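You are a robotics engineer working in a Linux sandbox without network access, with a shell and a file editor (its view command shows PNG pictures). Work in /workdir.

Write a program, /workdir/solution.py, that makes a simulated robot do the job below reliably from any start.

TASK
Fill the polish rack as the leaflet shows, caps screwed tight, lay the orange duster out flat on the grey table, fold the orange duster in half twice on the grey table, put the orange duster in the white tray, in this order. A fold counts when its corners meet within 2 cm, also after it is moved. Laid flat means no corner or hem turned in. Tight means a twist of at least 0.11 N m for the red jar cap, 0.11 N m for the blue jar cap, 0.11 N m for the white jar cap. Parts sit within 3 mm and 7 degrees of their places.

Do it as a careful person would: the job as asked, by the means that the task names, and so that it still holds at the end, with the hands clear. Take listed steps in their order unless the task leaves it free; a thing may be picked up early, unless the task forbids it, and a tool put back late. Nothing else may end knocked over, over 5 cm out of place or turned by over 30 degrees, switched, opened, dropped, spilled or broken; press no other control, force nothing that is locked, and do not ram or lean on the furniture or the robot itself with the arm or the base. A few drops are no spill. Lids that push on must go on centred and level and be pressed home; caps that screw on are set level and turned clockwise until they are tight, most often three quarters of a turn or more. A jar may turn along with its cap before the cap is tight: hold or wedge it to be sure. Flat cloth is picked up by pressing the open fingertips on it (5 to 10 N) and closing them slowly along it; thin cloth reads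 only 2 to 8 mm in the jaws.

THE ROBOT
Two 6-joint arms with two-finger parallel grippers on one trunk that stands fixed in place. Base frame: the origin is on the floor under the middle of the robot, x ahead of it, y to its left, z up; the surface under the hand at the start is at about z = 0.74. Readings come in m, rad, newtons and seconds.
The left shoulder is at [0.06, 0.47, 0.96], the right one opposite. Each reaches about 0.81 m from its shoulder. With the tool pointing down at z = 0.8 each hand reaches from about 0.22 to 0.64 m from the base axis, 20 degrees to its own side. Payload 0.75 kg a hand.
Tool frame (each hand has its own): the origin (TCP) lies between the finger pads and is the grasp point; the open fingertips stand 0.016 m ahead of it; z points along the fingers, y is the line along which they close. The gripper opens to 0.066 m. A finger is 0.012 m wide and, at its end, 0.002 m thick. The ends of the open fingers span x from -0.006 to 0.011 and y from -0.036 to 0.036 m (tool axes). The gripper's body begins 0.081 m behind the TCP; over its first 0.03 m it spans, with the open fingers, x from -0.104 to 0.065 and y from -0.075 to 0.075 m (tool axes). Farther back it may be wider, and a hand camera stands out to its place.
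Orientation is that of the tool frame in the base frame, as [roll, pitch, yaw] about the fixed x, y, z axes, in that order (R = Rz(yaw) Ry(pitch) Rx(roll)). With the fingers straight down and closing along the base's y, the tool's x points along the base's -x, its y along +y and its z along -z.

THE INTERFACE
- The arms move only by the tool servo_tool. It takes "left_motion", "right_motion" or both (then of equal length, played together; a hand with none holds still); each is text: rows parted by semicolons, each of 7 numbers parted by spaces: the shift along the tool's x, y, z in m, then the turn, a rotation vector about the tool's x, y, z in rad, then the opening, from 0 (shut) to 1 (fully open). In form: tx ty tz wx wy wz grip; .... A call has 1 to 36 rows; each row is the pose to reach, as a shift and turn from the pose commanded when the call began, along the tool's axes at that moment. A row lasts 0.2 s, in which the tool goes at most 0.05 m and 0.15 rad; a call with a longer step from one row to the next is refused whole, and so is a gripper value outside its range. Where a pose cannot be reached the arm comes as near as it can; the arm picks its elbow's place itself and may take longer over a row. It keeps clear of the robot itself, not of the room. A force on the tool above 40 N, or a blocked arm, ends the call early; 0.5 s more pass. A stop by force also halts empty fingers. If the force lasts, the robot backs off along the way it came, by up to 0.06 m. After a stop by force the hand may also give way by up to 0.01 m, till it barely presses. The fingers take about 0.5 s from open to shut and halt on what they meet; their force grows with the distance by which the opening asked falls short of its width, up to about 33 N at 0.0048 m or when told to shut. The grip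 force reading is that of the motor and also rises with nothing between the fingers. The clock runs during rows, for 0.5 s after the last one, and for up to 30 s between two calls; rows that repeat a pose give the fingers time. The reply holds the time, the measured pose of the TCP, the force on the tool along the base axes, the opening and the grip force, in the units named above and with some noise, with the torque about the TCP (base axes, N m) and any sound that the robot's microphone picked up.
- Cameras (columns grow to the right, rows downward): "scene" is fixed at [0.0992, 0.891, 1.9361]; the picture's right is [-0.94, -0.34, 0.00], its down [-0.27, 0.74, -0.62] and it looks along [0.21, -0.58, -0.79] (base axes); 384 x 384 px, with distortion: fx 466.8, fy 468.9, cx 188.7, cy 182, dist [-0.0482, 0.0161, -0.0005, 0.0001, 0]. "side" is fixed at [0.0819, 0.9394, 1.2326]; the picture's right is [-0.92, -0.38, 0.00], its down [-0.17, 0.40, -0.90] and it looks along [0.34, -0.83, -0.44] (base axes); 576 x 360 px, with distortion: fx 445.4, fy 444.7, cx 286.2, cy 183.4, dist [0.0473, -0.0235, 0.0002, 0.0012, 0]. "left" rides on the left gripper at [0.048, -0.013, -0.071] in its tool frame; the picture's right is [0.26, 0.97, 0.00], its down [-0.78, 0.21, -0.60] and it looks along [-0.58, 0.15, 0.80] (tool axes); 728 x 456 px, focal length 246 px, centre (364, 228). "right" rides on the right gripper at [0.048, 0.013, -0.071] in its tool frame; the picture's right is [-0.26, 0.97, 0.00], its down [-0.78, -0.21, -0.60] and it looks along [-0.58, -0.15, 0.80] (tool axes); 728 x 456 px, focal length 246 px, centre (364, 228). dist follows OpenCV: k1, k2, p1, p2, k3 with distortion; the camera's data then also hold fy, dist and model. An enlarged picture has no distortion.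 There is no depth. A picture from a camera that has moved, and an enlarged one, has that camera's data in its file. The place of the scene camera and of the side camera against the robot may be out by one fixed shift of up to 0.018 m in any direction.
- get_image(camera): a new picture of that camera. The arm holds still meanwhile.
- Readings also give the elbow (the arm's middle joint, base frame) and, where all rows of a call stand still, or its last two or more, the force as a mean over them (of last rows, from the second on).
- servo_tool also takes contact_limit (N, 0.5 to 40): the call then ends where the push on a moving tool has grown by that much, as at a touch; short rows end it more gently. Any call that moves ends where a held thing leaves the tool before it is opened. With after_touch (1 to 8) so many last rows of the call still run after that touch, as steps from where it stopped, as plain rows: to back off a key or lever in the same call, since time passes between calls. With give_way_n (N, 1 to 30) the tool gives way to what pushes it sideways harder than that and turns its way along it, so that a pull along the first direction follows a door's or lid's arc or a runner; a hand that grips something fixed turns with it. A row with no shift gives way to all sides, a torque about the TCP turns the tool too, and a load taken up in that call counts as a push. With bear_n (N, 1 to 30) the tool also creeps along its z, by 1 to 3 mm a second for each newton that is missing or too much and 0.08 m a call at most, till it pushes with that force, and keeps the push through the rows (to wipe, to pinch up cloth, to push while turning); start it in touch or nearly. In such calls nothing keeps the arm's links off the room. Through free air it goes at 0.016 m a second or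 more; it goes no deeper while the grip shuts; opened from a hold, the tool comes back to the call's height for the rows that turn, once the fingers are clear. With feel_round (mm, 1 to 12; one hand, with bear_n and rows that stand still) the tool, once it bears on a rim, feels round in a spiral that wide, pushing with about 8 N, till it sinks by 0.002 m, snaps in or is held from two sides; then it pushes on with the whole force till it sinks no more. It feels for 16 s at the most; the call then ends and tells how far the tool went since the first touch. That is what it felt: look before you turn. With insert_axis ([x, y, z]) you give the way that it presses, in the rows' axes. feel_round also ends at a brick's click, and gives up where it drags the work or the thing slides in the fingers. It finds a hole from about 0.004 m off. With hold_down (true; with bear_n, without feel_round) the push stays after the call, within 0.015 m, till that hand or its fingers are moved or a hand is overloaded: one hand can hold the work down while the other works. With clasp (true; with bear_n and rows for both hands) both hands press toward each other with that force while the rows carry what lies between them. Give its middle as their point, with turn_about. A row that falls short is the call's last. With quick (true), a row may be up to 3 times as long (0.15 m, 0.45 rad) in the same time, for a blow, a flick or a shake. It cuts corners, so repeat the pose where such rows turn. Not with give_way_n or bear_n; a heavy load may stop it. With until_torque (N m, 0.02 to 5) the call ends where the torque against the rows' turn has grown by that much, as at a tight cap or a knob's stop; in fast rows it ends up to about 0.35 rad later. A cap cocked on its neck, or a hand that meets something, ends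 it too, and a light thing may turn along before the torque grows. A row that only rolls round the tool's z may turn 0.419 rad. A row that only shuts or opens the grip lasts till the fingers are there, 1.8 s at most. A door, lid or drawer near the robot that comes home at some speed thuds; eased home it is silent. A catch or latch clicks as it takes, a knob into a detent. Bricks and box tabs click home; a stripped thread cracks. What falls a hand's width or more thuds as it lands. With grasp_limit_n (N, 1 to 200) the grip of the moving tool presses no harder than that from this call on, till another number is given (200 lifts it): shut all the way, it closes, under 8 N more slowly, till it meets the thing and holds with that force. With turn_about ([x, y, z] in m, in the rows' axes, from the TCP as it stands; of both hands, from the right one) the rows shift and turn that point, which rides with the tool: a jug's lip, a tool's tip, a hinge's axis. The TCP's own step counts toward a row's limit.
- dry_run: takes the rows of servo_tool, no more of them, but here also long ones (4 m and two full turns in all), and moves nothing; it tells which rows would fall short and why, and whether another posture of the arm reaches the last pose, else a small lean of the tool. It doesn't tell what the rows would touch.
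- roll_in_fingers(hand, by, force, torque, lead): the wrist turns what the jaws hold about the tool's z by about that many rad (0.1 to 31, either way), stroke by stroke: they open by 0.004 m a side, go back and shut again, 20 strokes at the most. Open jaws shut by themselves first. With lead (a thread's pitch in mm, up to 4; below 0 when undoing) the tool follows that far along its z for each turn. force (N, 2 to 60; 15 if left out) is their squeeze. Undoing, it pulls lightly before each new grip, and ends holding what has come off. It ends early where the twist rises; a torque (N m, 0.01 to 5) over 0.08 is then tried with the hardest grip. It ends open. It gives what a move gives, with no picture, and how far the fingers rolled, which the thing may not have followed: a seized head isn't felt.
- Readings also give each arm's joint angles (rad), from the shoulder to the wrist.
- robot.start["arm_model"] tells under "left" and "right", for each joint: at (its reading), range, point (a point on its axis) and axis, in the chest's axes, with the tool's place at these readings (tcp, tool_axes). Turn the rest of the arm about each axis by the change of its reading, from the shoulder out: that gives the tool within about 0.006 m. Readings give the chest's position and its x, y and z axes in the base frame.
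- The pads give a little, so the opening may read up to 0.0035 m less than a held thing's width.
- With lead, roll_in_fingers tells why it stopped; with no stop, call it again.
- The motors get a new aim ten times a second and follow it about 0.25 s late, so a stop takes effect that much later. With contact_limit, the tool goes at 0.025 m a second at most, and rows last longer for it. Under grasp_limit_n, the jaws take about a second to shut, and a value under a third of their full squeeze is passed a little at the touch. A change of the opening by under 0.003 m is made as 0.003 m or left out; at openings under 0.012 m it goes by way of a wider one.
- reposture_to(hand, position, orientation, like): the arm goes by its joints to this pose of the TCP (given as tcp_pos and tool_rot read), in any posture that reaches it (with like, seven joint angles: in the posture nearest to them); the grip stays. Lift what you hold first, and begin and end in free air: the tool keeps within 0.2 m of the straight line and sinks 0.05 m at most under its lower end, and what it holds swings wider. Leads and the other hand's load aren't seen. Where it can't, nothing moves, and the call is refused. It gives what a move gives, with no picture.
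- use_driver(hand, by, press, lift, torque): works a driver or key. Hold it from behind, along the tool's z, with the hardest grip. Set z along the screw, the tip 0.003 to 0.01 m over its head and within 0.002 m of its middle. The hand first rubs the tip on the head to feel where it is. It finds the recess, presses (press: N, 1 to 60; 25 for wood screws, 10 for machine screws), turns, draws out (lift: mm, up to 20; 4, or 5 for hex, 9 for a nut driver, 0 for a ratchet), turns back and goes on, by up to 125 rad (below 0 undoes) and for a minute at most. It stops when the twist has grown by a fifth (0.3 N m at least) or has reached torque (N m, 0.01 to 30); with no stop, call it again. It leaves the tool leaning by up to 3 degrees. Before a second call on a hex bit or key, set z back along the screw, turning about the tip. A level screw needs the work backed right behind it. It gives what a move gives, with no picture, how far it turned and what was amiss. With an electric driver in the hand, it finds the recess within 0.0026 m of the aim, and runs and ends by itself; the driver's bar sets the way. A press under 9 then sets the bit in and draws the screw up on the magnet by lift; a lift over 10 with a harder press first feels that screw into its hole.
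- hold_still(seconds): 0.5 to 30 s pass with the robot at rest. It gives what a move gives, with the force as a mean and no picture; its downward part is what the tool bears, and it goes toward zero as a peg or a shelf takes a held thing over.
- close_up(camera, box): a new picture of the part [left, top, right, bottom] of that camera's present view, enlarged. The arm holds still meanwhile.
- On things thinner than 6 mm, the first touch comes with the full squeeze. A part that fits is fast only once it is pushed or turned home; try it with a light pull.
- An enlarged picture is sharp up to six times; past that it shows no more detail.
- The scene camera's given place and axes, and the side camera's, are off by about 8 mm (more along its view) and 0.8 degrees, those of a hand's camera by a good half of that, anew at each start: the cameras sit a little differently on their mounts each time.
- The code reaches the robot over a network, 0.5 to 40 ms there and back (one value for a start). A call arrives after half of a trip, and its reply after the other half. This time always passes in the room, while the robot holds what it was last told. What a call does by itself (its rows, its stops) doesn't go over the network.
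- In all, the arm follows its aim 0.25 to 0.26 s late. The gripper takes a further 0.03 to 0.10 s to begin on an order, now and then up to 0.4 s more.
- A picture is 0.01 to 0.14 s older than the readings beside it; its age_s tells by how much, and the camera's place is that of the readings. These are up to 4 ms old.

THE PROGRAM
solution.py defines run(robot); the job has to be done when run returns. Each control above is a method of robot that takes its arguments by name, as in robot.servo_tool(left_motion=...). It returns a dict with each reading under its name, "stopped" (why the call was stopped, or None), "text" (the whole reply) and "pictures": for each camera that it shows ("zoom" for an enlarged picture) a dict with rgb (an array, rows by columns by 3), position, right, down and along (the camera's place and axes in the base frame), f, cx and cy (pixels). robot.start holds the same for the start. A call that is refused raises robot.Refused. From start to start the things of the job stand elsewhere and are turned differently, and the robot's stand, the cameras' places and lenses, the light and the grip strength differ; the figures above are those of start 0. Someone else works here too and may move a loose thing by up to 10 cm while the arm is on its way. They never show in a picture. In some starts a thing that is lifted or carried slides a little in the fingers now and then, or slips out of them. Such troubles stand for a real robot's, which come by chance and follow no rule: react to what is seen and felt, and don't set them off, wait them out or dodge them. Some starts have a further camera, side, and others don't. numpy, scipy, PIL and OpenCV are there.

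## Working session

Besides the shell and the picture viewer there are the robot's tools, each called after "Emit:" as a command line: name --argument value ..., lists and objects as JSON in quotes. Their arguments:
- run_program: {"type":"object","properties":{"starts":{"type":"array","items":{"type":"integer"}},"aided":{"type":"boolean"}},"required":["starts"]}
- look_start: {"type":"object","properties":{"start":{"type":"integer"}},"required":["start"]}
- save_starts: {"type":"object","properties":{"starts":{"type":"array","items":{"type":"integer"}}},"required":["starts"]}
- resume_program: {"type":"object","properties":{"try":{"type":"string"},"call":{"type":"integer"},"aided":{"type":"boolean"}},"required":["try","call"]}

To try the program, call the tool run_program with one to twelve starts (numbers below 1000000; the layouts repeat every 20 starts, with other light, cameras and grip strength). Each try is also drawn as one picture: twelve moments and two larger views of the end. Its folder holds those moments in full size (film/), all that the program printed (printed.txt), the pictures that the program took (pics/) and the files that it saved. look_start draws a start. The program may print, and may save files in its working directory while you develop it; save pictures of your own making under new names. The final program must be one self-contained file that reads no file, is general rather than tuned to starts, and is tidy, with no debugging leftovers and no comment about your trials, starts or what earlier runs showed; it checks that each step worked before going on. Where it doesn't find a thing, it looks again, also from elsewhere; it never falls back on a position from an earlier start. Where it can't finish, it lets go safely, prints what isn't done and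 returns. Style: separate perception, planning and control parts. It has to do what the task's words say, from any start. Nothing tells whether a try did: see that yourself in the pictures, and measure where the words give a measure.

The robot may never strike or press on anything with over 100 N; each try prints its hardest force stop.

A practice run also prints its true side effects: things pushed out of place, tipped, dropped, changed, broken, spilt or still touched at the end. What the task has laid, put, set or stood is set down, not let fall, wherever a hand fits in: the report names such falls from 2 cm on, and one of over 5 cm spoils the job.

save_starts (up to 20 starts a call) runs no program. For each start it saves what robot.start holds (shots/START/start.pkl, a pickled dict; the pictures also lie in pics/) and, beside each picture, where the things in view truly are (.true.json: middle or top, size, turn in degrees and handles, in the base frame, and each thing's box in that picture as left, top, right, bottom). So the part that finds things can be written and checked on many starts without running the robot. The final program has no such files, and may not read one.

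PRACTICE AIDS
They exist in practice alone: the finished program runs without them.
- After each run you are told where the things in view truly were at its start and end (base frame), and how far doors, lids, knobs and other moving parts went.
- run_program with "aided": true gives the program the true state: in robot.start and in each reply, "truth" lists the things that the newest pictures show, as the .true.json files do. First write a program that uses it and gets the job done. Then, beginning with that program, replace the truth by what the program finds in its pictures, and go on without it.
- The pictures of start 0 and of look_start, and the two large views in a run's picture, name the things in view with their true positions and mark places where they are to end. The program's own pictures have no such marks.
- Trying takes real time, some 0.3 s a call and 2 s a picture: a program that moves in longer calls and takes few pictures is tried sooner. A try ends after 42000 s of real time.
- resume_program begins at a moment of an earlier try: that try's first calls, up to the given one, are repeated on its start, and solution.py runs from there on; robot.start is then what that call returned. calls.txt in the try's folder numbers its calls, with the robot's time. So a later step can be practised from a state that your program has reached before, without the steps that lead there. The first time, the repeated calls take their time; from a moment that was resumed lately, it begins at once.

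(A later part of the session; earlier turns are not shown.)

```bash
cd /workdir && ls && wc -l src/*.py
```

```text
build.py
dev
exp
l.sh
o.sh
pics
runs
shots
solution.py
src
start0
view
   126 src/a_geometry.py
   269 src/b_control.py
   293 src/c_views.py
    71 src/d_rack.py
   157 src/e_parts.py
    39 src/f_table.py
   110 src/g_cloth.py
    75 src/h_plan.py
   123 src/i_grips.py
   110 src/i_hands.py
    82 src/j_job.py
   271 src/k_rack_job.py
   297 src/l_cloth_job.py
  2023 total
```

```bash
cd /workdir && cat src/l_cloth_job.py
```

```text
ROOM = 0.385
PINCH_DRAG = 0.012 * X
SHORT, END_Z, END_LEAN, END_IN = 0.026, 0.016, 0.75, 1.0
MAT_SIZE = (0.27, 0.29, MAT - TABLE)
# The hands' way when they lay the duster down, as distance to go and height: its lower hem is dragged out first.
DRAW = [(0.275, 0.235), (0.235, 0.215), (0.19, 0.19), (0.15, 0.15), (0.11, 0.11), (0.075, 0.075), (0.04, 0.04), (0.0, 0.016)]


class DusterWork:
    """Lays the duster out flat between the mat and the dish, folds it twice and puts it in the tray."""

    def __init__(self, bench):
        self.bench, self.body = bench, bench.body
        self.left, self.right = self.arms = bench.body.arms
        self.mat = self.dish_home = self.front = None

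    def boxes(self):
        placed = [(self.bench.rack, RACK_SIZE), (self.bench.rack @ pose(position=POCKET_X * X), (0.046, 0.245, 0.068)),
                  (self.mat, MAT_SIZE), (self.bench.dish, DISH.size), (self.bench.tray, TRAY.size)]
        return [box for box in placed if box[0] is not None]

    def zone(self):
        return along_outline(rectangle(self.front[0] + SIDE / 2, self.front[1], 0.32, 0.3, TABLE), 0.05)[0]

    def free_corner(self):
        """Where the table's near edge meets the line of the mat's right edge."""
        for side, aside in itertools.product((None, X, -Y), (0.23, 0.3)):
            start = at_height(self.bench.rack[:3, 3], TABLE) - [0.13, aside - 0.04, 0]
            view = self.bench.view_of(self.left, start + rectangle(-0.06, 0.02, 0.24, 0.2, 0), side)
            runs = [bare_run(view, start, direction) for direction in (-X, Y)]
            if None not in runs and 0.05 < runs[0] < 0.3 and runs[1] < aside - 0.04:
                return start + [-runs[0], runs[1], 0]
        raise Setback("the free part of the table was not found")

    def slide_dish(self, y):
        """Hooks the open fingers behind the dish's rim and draws it sideways, stopping short of the tray."""
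        for _ in range(3):
            shift = y - self.bench.dish[1, 3]
            rim = along_outline(DISH.box()[:4], 0.01)[0] + 0.01 * Z
            while abs(shift) > 0.012 and clearance(apply(self.bench.dish, rim) + shift * Y, [(self.bench.tray, TRAY.size)]) < 0.004:
                shift -= 0.004 * np.sign(shift)
            if abs(shift) < 0.015:
                return
            way = self.bench.dish[:3, 1] * np.sign(self.bench.dish[1, 1] * shift)
            tip = self.bench.dish[:3, 3] + (DISH.size[1] / 2 - 0.022) * way + 0.016 * Z
            hook = cheapest({self.right: pinch_stances(self.right, tip, np.cross(Z, way), 0, 0, [])})[0][self.right]
            self.body.move({self.right: shifted(hook, 0.06 * Z)}, grip=0.8)
            self.body.move({self.right: hook}, speed=0.06)
            self.glide({self.right: [(tip + 0.011 * way + shift * Y, yaw_of(hook), lean_of(hook))]}, speed=0.05)
            self.withdraw({self.right: -0.3 * way})
            self.bench.dish = self.bench.locate(DISH, self.bench.dish[:3, 3] + shift * Y)

    def make_room(self):
        """Finds the place for the duster, and slides the dish aside if that is too narrow."""
        corner = self.free_corner()
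        self.bench.dish = self.dish_home = self.bench.locate(DISH, self.bench.dish[:3, 3])
        self.bench.tray = self.bench.locate(TRAY, corner + [0.39, -0.52, 0])
        self.mat = pose(position=corner + [0.21, MAT_SIZE[1] / 2, 0])

        def gap():
            return corner[1] - apply(self.bench.dish, DISH.box())[:, 1].max()

        if gap() < ROOM - 0.025:
            self.slide_dish(self.bench.dish[1, 3] + gap() - ROOM)
        y = corner[1] - min(0.205, gap() / 2 + 0.01)
        farthest = min(arm.shoulder[0] + np.sqrt(0.67 ** 2 - (abs(y - arm.shoulder[1]) - SIDE / 2) ** 2) for arm in self.arms)
        self.front = np.array([max(corner[0] + 0.03, min(0.33, farthest - SIDE)), y, TABLE])

    def survey(self, points=None, z=TABLE + THICKNESS):
        """The duster's outline, from views of both hands, until all of it has been seen."""
        points, views = self.zone() if points is None else points, []
        for arm in [self.right, self.left] * 3:
            if norm((np.mean(points, axis=0) - arm.shoulder)[:2]) < 0.78:
                views.append(self.bench.view_of(arm, points))
            spread = Spread(views, z) if views else None
            if spread is None or spread.area < 0.1 * SIDE ** 2:
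                points = along_outline(rectangle(self.front[0] + 0.2, 0.25 * arm.sense, 0.4, 0.5, TABLE), 0.06)[0]
            elif len(views) > 1 and not len(spread.unseen):
                return spread
            else:
                points = np.vstack([spread.unseen[::3], spread.outline[::100 if len(spread.unseen) else 20]])
        if spread.area < 0.1 * SIDE ** 2:
            raise Setback("the duster was not found")
        return spread

    def glide(self, ways, **options):
        """Takes the fingertips through waypoints, each a point with a yaw and the lean that is wished there."""
        paths = {arm: [] for arm in ways}
        for waypoints in zip(*ways.values()):
            options_now = {arm: stances(arm, *waypoint, self.boxes(), 60 if len(ways) > 1 else 1)
                           for arm, waypoint in zip(ways, waypoints)}
            for arm, frame in cheapest(options_now)[0].items():
                paths[arm].append(frame)
        for _ in range(3):
            stopped = self.body.follow(paths, **options)
            if not stopped:
                return
            if "left the tool" not in stopped:
                break
            self.check_hold(ways)
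            passed = np.argmin([norm(frame[:3, 3] - arm.tool[:3, 3]) for frame in paths[arm]])
            paths = {arm: frames[passed:] for arm, frames in paths.items()}
        raise Setback("a move with the duster was cut short")

    def withdraw(self, aways):
        """Takes the hands up and a little to the side."""
        self.glide({arm: [(tip_of(arm.tool) + step, yaw_of(arm.tool), lean_of(arm.tool))
                          for step in (0.015 * away + 0.02 * Z, 0.025 * away + 0.08 * Z)] for arm, away in aways.items()}, speed=0.12)

    def hover(self, goals, height=0.06, opening=FULL_OPENING):
        others = {arm: parking(arm) for arm in self.arms if arm not in goals}
        self.body.move({arm: shifted(frame, height * Z) for arm, frame in goals.items()} | others, grip=opening / FULL_OPENING)

    def pinch(self, goals, width, depth, thickest):
        """Presses the open fingertips down and closes them slowly along the cloth."""
        goals = {arm: shifted(frame, (TABLE - apply(frame, [[0, y, FINGERTIP] for y in (-width / 2, width / 2)])[:, 2].min()) * Z)
                 for arm, frame in goals.items()}
        self.body.move({arm: shifted(frame, 0.03 * Z) for arm, frame in goals.items()}, speed=0.1, grip=width / FULL_OPENING)
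        self.body.move({arm: shifted(frame, 0.012 * Z) for arm, frame in goals.items()}, speed=0.08, rest=1)
        for arm, frame in goals.items():
            self.body.line_up(arm, FINGERTIP * Z, tip_of(frame), -Z, 0.0015)
        D.miss = [I(tip_of(arm.tool) - tip_of(frame)) for arm, frame in goals.items()]
        self.body.move({arm: shifted(frame, -depth * Z) for arm, frame in goals.items()}, speed=0.05, rest=1, pressing=True)
        closing = [[0, 0, 0, 0, 0, 0, gap / FULL_OPENING] for gap in [*np.arange(width - 0.008, 0.012, -0.008), 0, 0]]
        if self.body.servo({arm: closing for arm in goals}, grasp_limit_n=FULL_FORCE)["stopped"]:
            self.body.set_grip(list(goals), 0)
        self.check_hold(goals, thickest)

    def check_hold(self, arms, thickest=0.03):
        for arm in arms:
            if not 0.0012 < arm.opening < thickest:
                raise Setback(f"the {arm.side} hand has no good hold of the duster")

    def let_go(self):
        """Lowers what the hands hold onto the table, opens them and lifts them clear."""
        holding = [arm for arm in self.arms if arm.grip == 0 and arm.opening > 0.0012 and tip_of(arm.tool)[2] > TABLE + 0.05]
        with contextlib.suppress(Setback):
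            if holding:
                self.glide({arm: [(within_reach(arm, at_height(tip_of(arm.tool), TABLE + 0.045)), yaw_of(arm.tool), lean_of(arm.tool))]
                            for arm in holding}, speed=0.1)
        self.body.set_grip(self.arms, 0.045)
        for arm in self.arms:
            with contextlib.suppress(Setback):
                if tip_of(arm.tool)[2] < TABLE + 0.08:
                    self.withdraw({arm: -0.5 * arm.sense * Y})

    def draw_out(self, arm):
        """Lifts the duster by the hand that holds it, and lays it down in a line that runs away from the robot."""
        yaw = yaw_of(arm.tool)

        def over(x, z):
            return within_reach(arm, self.front + [x + 0.01, arm.sense * (0.08 - 0.55 * x), z]), yaw, UPRIGHT

        self.glide({arm: [(at_height(tip_of(arm.tool), TABLE + height), yaw, UPRIGHT) for height in (0.2, 0.38)]})
        self.check_hold([arm])
        self.glide({arm: [over(0.03, 0.38)]}, rest=2)
        self.glide({arm: [over(*step) for step in ((0.05, 0.3), (0.1, 0.22), (0.15, 0.14), (0.21, 0.07), (0.26, 0.035))]}, speed=0.15)
        self.body.set_grip([arm], 0.035)
        self.withdraw({arm: UPRIGHT})

    def take_from(self, box, attempt):
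        """Takes the duster out of the dish or the tray, if it lies there; later attempts reach deeper, nearer its middle."""
        heap = Spread([self.bench.view_of(self.right, apply(box, DISH.box(0.04)))], TABLE + 0.03)
        if heap.area < 0.05 * SIDE ** 2 or np.abs(apply(inv(box), heap.centre)[:2]).max() > 0.11:
            return False
        outward = heap.outline[np.argmax(norm(heap.outline - heap.centre))] - heap.centre
        local = np.clip(apply(inv(box), heap.centre + 0.4 * 0.6 ** attempt * outward), -0.062, 0.062)
        tip = at_height(apply(box, local), TABLE + max(0.005, 0.011 - 0.003 * attempt))
        goals = cheapest({self.right: pinch_stances(self.right, tip, np.cross(outward, Z), 0.8, 0, self.boxes()[:2])})[0]
        self.hover(goals, 0.09, 0.05)
        self.body.move(goals, speed=0.06, pressing=True)
        self.body.set_grip([self.right], 0, 4, grasp_limit_n=FULL_FORCE)
        self.check_hold(goals)
        self.draw_out(self.right)
        return True

    def take_by_one_hand(self, spread):
        """Pinches the likeliest corner in reach, or else the duster's middle, and draws the duster out from there."""
        indices, likeness = spread.tips()
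        handles = [spread.handle(index, True) for index in indices[np.argsort(-likeness)][:3]] + [(at_height(spread.centre, TABLE), Y, 1.5)]
        for handle in handles:
            arm = min(self.arms, key=lambda arm: norm(arm.shoulder - handle[0]))
            try:
                goals = cheapest({arm: pinch_stances(arm, *handle, PINCH_WIDTH, self.boxes(), 0, (0, 0.15))})[0]
            except Setback:
                continue
            self.hover(goals)
            self.pinch(goals, PINCH_WIDTH, 0.005, 0.04)
            return self.draw_out(arm)
        raise Setback("the duster lies out of reach")

    def lay_by_hem(self, goals, length, offset):
        """Lifts the duster by a hem in both hands, lets it hang out, and draws it onto the table toward the robot."""
        self.hover(goals)
        self.pinch(goals, PINCH_WIDTH, 0.005, 0.014)
        tips, yaws = {arm: tip_of(arm.tool) for arm in goals}, {arm: yaw_of(arm.tool) for arm in goals}
        span, middle = tips[self.left] - tips[self.right], sum(tips.values()) / 2
        turn, height = wrap(np.pi / 2 - bearing(span)), 0.29 if abs(offset) < 0.01 else 0.33
        twists = {arm: wrap(np.pi / 2 - yaws[arm] - turn, np.pi) + 0.2 * arm.sense for arm in goals}

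        def waypoint(arm, centre, share=1.0, landing=0.0):
            gap = norm(span) + min(1, 3 * share) * max(0, length - norm(span))
            toward = arm.sense * heading(bearing(span) + share * turn)
            lean = (0.35 * share + 4 * max(0, 0.21 - gap)) * toward
            return (centre - gap / 2 * toward, yaws[arm] + share * turn + (share + landing) / 2 * twists[arm],
                    lean + landing * (0.65 * heading(0.2 * arm.sense) - 0.35 * toward))

        end = self.front + [0.014, offset, 0]
        run = min(within_reach(arm, waypoint(arm, end + [0.3, 0, height])[0])[0] for arm in goals) - end[0]
        top = end + [run, 0, height]
        lift = [(middle + (top - middle) * [share ** 2, share ** 2, np.sin(share * np.pi / 2)], share) for share in np.arange(1, 8) / 7]
        self.glide({arm: [waypoint(arm, *step) for step in lift] for arm in goals}, speed=0.15, rest=3)
        self.check_hold(goals)
        draw = [(end + [x * run / 0.3, 0, z], 1, min(1, 1.15 - 4 * x)) for x, z in DRAW]
        self.glide({arm: [waypoint(arm, *step) for step in draw] for arm in goals}, speed=0.12)
        self.open_on_table({arm: -heading(0.2 * arm.sense) for arm in goals})

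    def open_on_table(self, aways):
        """Opens the hands that have laid a hem down, and draws them back over it."""
        self.body.move({arm: shifted(arm.tool, 0.004 * Z) for arm in aways}, speed=0.02, grip=0.035 / FULL_OPENING, rest=2)
        self.withdraw(aways)

    def lies_ready(self, spread):
        """Whether the duster lies flat, square to the robot and on its place."""
        far_left, far_right, near_left, near_right = spread.corners()
        return (spread.is_rectangle(SIDE, SIDE, 0.011) and abs(bearing(far_left + far_right - near_left - near_right)) < 0.3
                and np.all(np.abs((near_left + near_right) / 2 - self.front)[:2] < 0.03))

    def spread_out(self):
        """Takes the duster from where it is and lays it out again and again, until it is flat."""
        boxes, takes, failed = [self.bench.dish], 0, False
        for attempt in range(20):
            try:
                if boxes and self.take_from(boxes[0], takes):
                    takes = 0
                boxes = []
                spread = self.survey()
                if self.lies_ready(spread):
                    return spread
                boxes = [box for box in (self.bench.dish, self.bench.tray) if np.abs(apply(inv(box), spread.centre)[:2]).max() < 0.1]
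                plan = not boxes and not failed and plan_hem_pinch(self.arms, spread, self.boxes())
                if plan:
                    self.lay_by_hem(*plan)
                elif not boxes:
                    self.take_by_one_hand(spread)
                failed = False
            except Setback as setback:
                print(f"Trying again, as {setback}.")
                takes, failed = takes + bool(boxes), not failed
                self.let_go()
        raise Setback("the duster would not lie flat")

    def corner_in_view(self, arm, point, within):
        return Spread([self.body.look(arm, [point], 0.06)]).corner_near(point, within)

    def fold_once(self, spread):
        """Takes the far corners to the near ones."""
        corners = spread.corners()
        centre, sources, targets = corners.mean(axis=0), dict(zip(self.arms, corners[:2])), dict(zip(self.arms, corners[2:]))
        inward = {arm: unit(centre - sources[arm]) for arm in self.arms}
        goals = cheapest({arm: pinch_stances(arm, at_height(sources[arm] + 0.034 * inward[arm], TABLE), inward[arm], 0.7, 0.044,
                                             self.boxes(), -arm.sense * np.pi / 2, (0, 0.12)) for arm in self.arms})[0]
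        self.hover(goals)
        for arm in goals:
            corner = self.corner_in_view(arm, sources[arm], 0.025)
            if corner is None:
                raise Setback("a corner of the duster is not where it was")
            goals[arm] = shifted(goals[arm], corner - sources[arm])
        self.pinch(goals, 0.044, 0.005, 0.006)
        holds = {arm: (tip_of(arm.tool), yaw_of(arm.tool)) for arm in goals}

        def arc(shares):
            leftward = unit(targets[self.left] - targets[self.right])
            away, ways = np.cross(leftward, Z), {}
            for arm, (tip, yaw) in holds.items():
                end = at_height(targets[arm] + SHORT * away + 0.008 * arm.sense * leftward, TABLE + END_Z)
                turn = 2 * wrap(bearing(leftward) - yaw, np.pi)
                ways[arm] = [(tip + share * (end - tip) + 0.085 * np.sin(np.pi * share ** 0.75) * Z, yaw + np.clip(1.25 * share - 0.15, 0, 1) * turn,
                              END_LEAN * min(1, 1.15 * share) * unit(away + END_IN * arm.sense * leftward)) for share in shares]
            return ways

        before, seen = dict(targets), {}
        for shares in ([0.05, 0.15, 0.3, 0.45, 0.6], [0.72], [0.82, 0.92]):
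            for arm in set(goals) - set(seen) if shares[0] > 0.6 else []:
                corner = self.corner_in_view(arm, before[arm] + PINCH_DRAG, 0.025)
                if corner is not None:
                    seen[arm] = corner - before[arm]
            if len(seen) == 2 and norm(seen[self.left] - seen[self.right]) > 0.014:
                del seen[max(seen, key=lambda arm: norm(seen[arm] - PINCH_DRAG))]
            targets = {arm: before[arm] + seen.get(arm, next(iter(seen.values()), PINCH_DRAG)) for arm in goals}
            D.seen=seen
            self.glide(arc(shares), speed=0.12)
            self.check_hold(goals)
        self.glide(arc([1]), speed=0.06)
        self.open_on_table({arm: unit(targets[arm] - centre) for arm in goals})
        return self.survey(along_outline(rectangle(*((centre + sum(targets.values()) / 2) / 2)[:2], 0.18, 0.3, TABLE), 0.05)[0],
                           TABLE + 2 * THICKNESS)
```

```bash
cd /workdir && cat exp/ck.py exp/f2.py exp/f3.py exp/f4.py
```

```text
def start_no():
    import re; return int(re.search(r'start(\d+)',os.getcwd()).group(1))
_print=print
def print(*a,**k): _print(*a,**k) if k else say('PRINT',*a)
def I(x): return np.round(np.asarray(x)*1000).astype(int).tolist()
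def fl(F): return '%s y%.0f'%(mm(F[:2,3]),dg(bearing(F[:3,0])))
def describe(T): return 'y%.0f l%.0f>%.0f'%(dg(yaw_of(T)),dg(norm(lean_of(T))),dg(bearing(T[:3,2])))
def C4(): return np.array(D.truth['orange duster']['own_corners'])
def spans(sp):
    a,b,c,d=sp.corners(); return I(norm([a-c,b-d,a-b,c-d,a-d,b-c]))
def ordered(C): c=C.mean(0); return C[[np.argmax((C-c)@d) for d in ([1,1,0],[1,-1,0],[-1,1,0],[-1,-1,0])]]
_Spread=Spread.__init__
def _init(s,views,*a,**k): _Spread(s,views,*a,**k); D.views=views
Spread.__init__=_init
def _sv(sp,w,*a,**k):
    hx.dump((D.views,C4(),w),'v/%04ds.spr'%D.n); chart_png(D.views,sp,(w.front[0]-.07,w.front[1]-.22),(w.front[0]+.37,w.front[1]+.22)); c=sp.corners()
    return 'v%d a%.2f'%(len(D.views),sp.area/SIDE**2),spans(sp)[:4],'at',I((c[2]+c[3])/2-w.front)[:2],'z',I(ordered(C4())[:,2]-.743),D.truth['orange duster'].get('lies_open')
watch('survey',_sv,DusterWork)
def _pl(r,a,sp,b): return r and ([(I(tip_of(T)[:2]),describe(T)) for T in r[0].values()],I(r[1:]))
watch('plan_hem_pinch',_pl)
_ch=DusterWork.check_hold
def _check(w,arms,*a): say('hold',[(x.side[0],I(tip_of(x.tool)[2]),float(mm(x.opening)),round(x.force[2])) for x in arms]); _ch(w,arms,*a)
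DusterWork.check_hold=_check
def pairs1():
    C=C4(); out=[]
    for k in np.argsort(-C[:,1])[[0,3]]:
        o=np.argsort(norm((C-C[k])[:,:2]))[1]; lo,hi=sorted((k,o),key=lambda i:C[i,2]); out.append(I(C[hi]-C[lo]))
    return out
watch('fold_once',lambda r,w,*a,**k:('FOLD1 top-bottom L,R',pairs1()),DusterWork)
def ready(robot):
    begin(robot); b=Bench(Body(robot)); b.prepare_left(); b.prepare_right(); checkpoint('ready',b); return b
exec(open('/workdir/exp/ck.py').read())
DusterWork.check_hold=_ch
_oot=DusterWork.open_on_table
def _o(w,aw):
    say('end',[(describe(a.tool),I(tip_of(a.tool)),float(mm(a.opening))) for a in aw])
    if getattr(D,'pics',0): snap(w.body,'side',np.mean([tip_of(a.tool) for a in aw],0),.2)
    _oot(w,aw)
DusterWork.open_on_table=_o
def label():
    C=C4(); o=np.argsort(-C[:,1]); L=sorted(o[:2],key=lambda i:C[i,2]); R=sorted(o[2:],key=lambda i:C[i,2]); D.lay=[R[1],R[0],L[0],L[1]]
def offs(tag,out):
    C=C4()[D.lay]; t=D.truth['orange duster']; d=C-C[0]
    say('OFFS',tag,'out',I(d@out)[1:],'near',I(d@np.cross(out,Z))[1:],'z',I(C[:,2]-.743),'max',I(norm(C[:,None]-C).max()),'top',t['top_z'])
def fold1(w):
    c0=ordered(C4()); w.sp=w.fold_once(w.sp); label(); w.lay=D.lay; c=C4()
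    say('drag seen',{a.side[0]:I(v[:2]) for a,v in D.seen.items()},'true',I(c[D.lay[2]]-c0[2])[:2],I(c[D.lay[1]]-c0[3])[:2])
def ridge(w,sp,e=0,width=.06,along=.06,depth=.002,lean=.7,pics=1,H=.15):
    FL,FR,NL,NR=sp.corners(); way=unit(NL-NR); away=np.cross(way,Z)
    p=at_height((NL+NR)/2+along*away+e*way,TABLE); opts=[]
    for arm in w.arms:
        try: G,c=cheapest({arm:pinch_stances(arm,p+width/2*way,way,0,width,w.boxes())}); opts.append((c+.2*(arm is w.right),arm,G))
        except Setback: pass
    _,arm,G=min(opts,key=lambda o:o[0]); w.hover(G); say(arm.side,describe(G[arm]))
    w.pinch(G,width,depth,.03); yaw=yaw_of(arm.tool); p=at_height(tip_of(arm.tool),TABLE); say('open',mm(arm.opening))
    if pics: snap(w.body,'side',p+.02*Z,.17)
    w.glide({arm:[(p+z*Z,yaw,lean_of(arm.tool)) for z in(.06,H)]},speed=.1,rest=2); w.check_hold([arm])
    if pics: snap(w.body,'side',p+.07*Z,.17)
    if arm is w.right: p=p-.06*way; w.glide({arm:[(p+H*Z,yaw,lean_of(arm.tool))]},speed=.08)
    w.glide({arm:[(p+d*way+z*Z,yaw,-l*lean*way) for d,z,l in((.005,.12,.1),(.03,.09,.4),(.06,.06,.7),(.09,.035,1),(.105,.022,1))]},speed=.08)
    w.open_on_table({arm:way}); sp=w.survey(along_outline(rectangle(*(p+.055*way)[:2],.17,.17,TABLE),.04)[0],TABLE+.012); offs('fold2',-way)
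    if pics: snap(w.body,'side',p+.05*way+.02*Z,.17)
    return sp
def take(w,sp,tilt,width,inner,along=.045,depth=.004,pics=1):
    arm=w.right; FL,FR,NL,NR=sp.corners(); away=unit(FR-NR); inward=np.cross(Z,away)
    P=sp.outline; q=NR+along*away; P=P[(np.abs((P-q)@away)<.006)&(norm(P-q)<.03)]; q=P.mean(0)
    G=cheapest({arm:pinch_stances(arm,at_height(q+(inner+width/2*(1-np.cos(tilt)))*inward,TABLE+.01),inward,0,width,w.boxes(),0,(tilt,))})[0]; w.hover(G); say(describe(G[arm]))
    w.pinch(G,width,depth,.03); yaw=yaw_of(arm.tool); p=at_height(tip_of(arm.tool),TABLE); o=arm.opening
    if pics: snap(w.body,'side',p+.05*inward+.02*Z,.17)
    w.glide({arm:[(p+d*inward+z*Z,yaw,l*inward) for d,z,l in((.005,.04,tilt),(.03,.1,tilt),(.07,.17,.2))]},speed=.1); say('open',mm([o,arm.opening])); w.check_hold([arm])
    if pics: snap(w.body,'side',p+.05*inward+.1*Z,.17)
    return p,inward,yaw
def put(w,p,inward,yaw,lean,pics=1,tag='put'):
    arm=w.right
    w.glide({arm:[(p+.1*inward+.19*Z,yaw,.2*inward)]})
    w.glide({arm:[(p+d*inward+z*Z,yaw,l*inward) for d,z,l in((.095,.13,.2),(.06,.09,.35),(.025,.05,lean),(0,.02,lean))]},speed=.08)
    w.open_on_table({arm:-inward}); sp=w.survey(along_outline(rectangle(*(p+.055*inward)[:2],.17,.17,TABLE),.04)[0],p[2]+.012); offs(tag,-inward)
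    if pics: snap(w.body,'side',p+.05*inward+.02*Z,.17)
    return sp
exec(open('/workdir/exp/f2.py').read())
LAY=[(.20,.15,.3),(.16,.128,.45),(.11,.10,.6),(.07,.075,.8),(.035,.047,1),(0,.02,1)]
def lay(w,arms,end,way,turn,lean,pics,lay=None,dz=0):
    tips={a:tip_of(a.tool) for a in arms}; mid=sum(tips.values())/len(tips); yaws={a:yaw_of(a.tool) for a in arms}
    def wp(a,c,l): return (within_reach(a,c+rot(turn*Z)@((tips[a]-mid)*[1,1,0])),yaws[a]+turn,-l*lean*way+(len(arms)>1)*.3*a.sense*Y)
    lay=lay or LAY
    w.glide({a:[(at_height(tips[a],TABLE+z),yaws[a],lean_of(a.tool)) for z in(.06,.15)] for a in arms},speed=.1); w.check_hold(arms)
    w.glide({a:[wp(a,end-lay[0][0]*way+(lay[0][1]+.01)*Z,lay[0][2])] for a in arms},speed=.12,rest=2)
    if pics: snap(w.body,'side',end-lay[0][0]*way+.07*Z,.2)
    w.glide({a:[wp(a,end-d*way+(z+dz)*Z,l) for d,z,l in lay] for a in arms},speed=.1)
    w.open_on_table({a:way for a in arms})
def ridge1(w,sp,e=0,width=.042,depth=.004,half=.105,lean=.7,pics=1):
    FL,FR,NL,NR=sp.corners(); l,r=(FL+NL)/2,(FR+NR)/2; left=unit(l-r); away=np.cross(left,Z); c=at_height((l+r)/2+e*away,TABLE); turn=wrap(-bearing(away))
    G=cheapest({a:pinch_stances(a,c-a.sense*half*left+width/2*away,away,0,width,w.boxes(),turn) for a in w.arms})[0]; w.hover(G); say([describe(g) for g in G.values()])
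    w.pinch(G,width,depth,.012); say('open',mm([a.opening for a in G]),'miss',D.miss,[I((tip_of(a.tool)-c)@away) for a in G])
    end=np.array([max(.315,w.mat[0,3]-.18),w.mat[1,3]-.145-.17,TABLE])
    lay(w,list(G),end,-X,turn,lean,pics,dz=-.004)
    sp=w.survey(along_outline(rectangle(end[0]+.06,end[1],.18,.3,TABLE),.05)[0],TABLE+.008); label(); w.lay=D.lay; say('FOLD1',pairs1())
    if pics: snap(w.body,'side',end+.06*X,.2)
    return sp
def ridge2(w,sp,e=0,width=.06,along=0,depth=.002,lean=.7,pics=1,**k):
    FL,FR,NL,NR=sp.corners(); way=unit(FL+NL-FR-NR); away=np.cross(way,Z); arm=w.left
    p=at_height((FL+FR)/2-(.065-along)*away+e*way,TABLE)
    G=cheapest({arm:pinch_stances(arm,p+width/2*way,way,0,width,w.boxes())})[0]; w.hover(G); say(describe(G[arm]))
    w.pinch(G,width,depth,.03); say('open',mm(arm.opening),'miss',D.miss,I((tip_of(arm.tool)-p)@way))
    end=np.array([p[0],w.mat[1,3]-.145-.05,TABLE]); lay(w,[arm],end,Y,wrap(np.pi/2-bearing(way)),lean,pics,**k)
    sp=w.survey(along_outline(rectangle(end[0],end[1]-.055,.17,.17,TABLE),.04)[0],TABLE+.012); offs('fold2',-Y)
    if pics: snap(w.body,'side',end-.05*Y+.02*Z,.17)
    return sp
def _sv2(sp,w,*a,**k):
    chart_png(D.views,sp,(w.front[0]-.07,w.front[1]-.22),(w.front[0]+.37,w.front[1]+.22))
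exec(open('/workdir/exp/f3.py').read())
def offs(tag,out):
    C=C4(); C=C[D.order]; d=C-C[0]; t=D.truth['orange duster']; side=np.cross(Z,out); side=side*np.sign(side@(C.mean(0)-t['centre']))
    say('OFFS',tag,'out',I(d@out)[1:],'side',I(d@side)[1:],'z',I(C[:,2]-.743),'MAX',I(norm(C[:,None]-C).max()),I(norm((C[:,None]-C)[...,:2]).max()),'top',t['top_z'])
def edge_point(sp,q,inward):
    t=np.cross(Z,inward); P=sp.outline; P=P[(np.abs((P-q)@t)<.006)&(norm((P-q)[:,:2])<.035)]; return P.mean(0)
def classic(w,sp,arm,from_left,along=.04,inner=.025,width=.036,tilt=.28,lean=.9,short=.026,H=.1,endz=.022,pics=1):
    FL,FR,NL,NR=sp.corners(); (S,S2),(T,T2)=((FL,NL),(FR,NR)) if from_left else ((FR,NR),(FL,NL))
    u=unit(T+T2-S-S2); e=np.cross(Z,u); e*=np.sign(e@(S2-S)); rt,rb,lb,lt=w.lay; D.order=[rb,rt,lt,lb] if from_left else [lb,lt,rt,rb]; w.order=D.order
    q=at_height(edge_point(sp,S+along*e,u),TABLE)
    G=cheapest({arm:pinch_stances(arm,q+inner*u,u,0,width,w.boxes(),0,(tilt,tilt/2,0))})[0]; w.hover(G); say(describe(G[arm])); c0=C4()
    w.pinch(G,width,.004,.008); p0=tip_of(arm.tool); yaw=yaw_of(arm.tool); l0=lean_of(arm.tool); say('open',mm(arm.opening))
    def way(ss):
        p1=at_height(T+along*e-short*u,TABLE+endz)
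        return {arm:[(p0+(p1-p0)*s+H*(2*np.sqrt(s*(1-s)) if s>.5 else np.sin(np.pi*s))*Z,yaw,(1-s)*l0-s*lean*u) for s in ss]}
    w.glide(way([.05,.15,.3,.45,.6]),speed=.12); w.check_hold([arm]); T0=T
    for ss in ([.7],[.8],[.9,.96]):
        if T is T0:
            c=Spread([w.body.look(arm,[T],.06)],TABLE+.007).corner_near(T-.012*u,.03); say('corner',c is not None and I(c-T),'true',I(C4()[D.order[1]]-c0[D.order[1]]))
            if c is not None: T=c
        w.glide(way(ss),speed=.1)
    if T is T0: T=T-.014*u
    w.glide(way([1]),speed=.06)
    if pics: snap(w.body,'side',T-.05*u+.05*e,.17)
    w.open_on_table({arm:u}); sp=w.survey(along_outline(rectangle(*(T-.065*u+.06*e)[:2],.17,.17,TABLE),.04)[0],TABLE+.012); offs('fold2',u)
    if pics: snap(w.body,'side',T-.05*u+.05*e,.15)
    return sp
def take(w,sp,tilt,width,inner,along=.035,depth=.004,pics=1):
    arm=w.right; FL,FR,NL,NR=sp.corners(); away=unit(FR+FL-NR-NL); inward=np.cross(Z,away); q=edge_point(sp,FR-along*away,inward)
    G=cheapest({arm:pinch_stances(arm,at_height(q+(inner+width/2*(1-np.cos(tilt)))*inward,TABLE+.01),inward,0,width,w.boxes(),0,(tilt,))})[0]; w.hover(G)
    w.pinch(G,width,depth,.03); yaw=yaw_of(arm.tool); p=at_height(tip_of(arm.tool),TABLE); o=arm.opening
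    if pics: snap(w.body,'side',p+.05*inward+.02*Z,.15)
    w.glide({arm:[(p+d*inward+z*Z,yaw,l*inward) for d,z,l in((.005,.04,tilt),(.03,.1,tilt),(.07,.17,.2))]},speed=.1); say(describe(G[arm]),'open',mm([o,arm.opening])); w.check_hold([arm])
    if pics: snap(w.body,'side',p+.05*inward+.1*Z,.15)
    return p,inward,yaw
def put(w,p,inward,yaw,lean,pics=1,tag='put'):
    arm=w.right
    w.glide({arm:[(p+.14*inward+.17*Z,yaw,.2*inward)]})
    w.glide({arm:[(p+d*inward+z*Z,yaw,l*inward) for d,z,l in((.13,.14,.3),(.085,.11,.45),(.045,.075,lean),(.015,.045,lean),(0,.02,lean))]},speed=.08)
    w.open_on_table({arm:-inward}); sp=w.survey(along_outline(rectangle(*(p+.055*inward-.03*X)[:2],.17,.17,TABLE),.04)[0],p[2]+.012); offs(tag,-inward)
    if pics: snap(w.body,'side',p+.05*inward+.02*Z,.15)
    return sp
def take2(w,sp,tilt=.5,width=.06,inset=.016,depth=.002,along=0,pics=1):
    arm=w.right; FL,FR,NL,NR=sp.corners(); left=unit(FL+NL-FR-NR); inward=np.cross(left,Z); q=edge_point(sp,(NL+NR)/2+along*left,inward); D.out=-left*np.sign(1)
    G=cheapest({arm:pinch_stances(arm,at_height(q+(inset+width/2)*inward,TABLE+.02),inward,0,width,w.boxes(),0,(tilt,tilt-.1,tilt-.2))})[0]; w.hover(G)
    w.pinch(G,width,depth,.03); yaw=yaw_of(arm.tool); p=at_height(tip_of(arm.tool),TABLE); o=arm.opening
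    if pics: snap(w.body,'side',p+.05*inward+.02*Z,.15)
    w.glide({arm:[(p+d*inward+z*Z,yaw,l*inward) for d,z,l in((.005,.045,tilt),(.03,.1,tilt),(.07,.17,.2))]},speed=.1,rest=2); say(describe(G[arm]),'open',mm([o,arm.opening])); w.check_hold([arm])
    if pics: snap(w.body,'side',p+.07*inward+.1*Z,.15)
    return p,inward,yaw
def put2(w,p,inward,yaw,lean=.7,pics=1,tag='put'):
    arm=w.right; yaw-=bearing(inward); inward=X; p=at_height([.33,p[1]],TABLE)
    w.glide({arm:[(p+.18*inward+.16*Z,yaw,.3*inward)]})
    w.glide({arm:[(p+d*inward+z*Z,yaw,l*lean*inward) for d,z,l in((.15,.13,.5),(.11,.105,.65),(.07,.08,.8),(.035,.052,1),(0,.026,1))]},speed=.1)
    w.open_on_table({arm:-inward}); sp=w.survey(along_outline(rectangle(*(p+.055*inward)[:2],.17,.17,TABLE),.04)[0],p[2]+.012); offs(tag,D.out)
    if pics: snap(w.body,'side',p+.05*inward+.02*Z,.15)
    return sp
```

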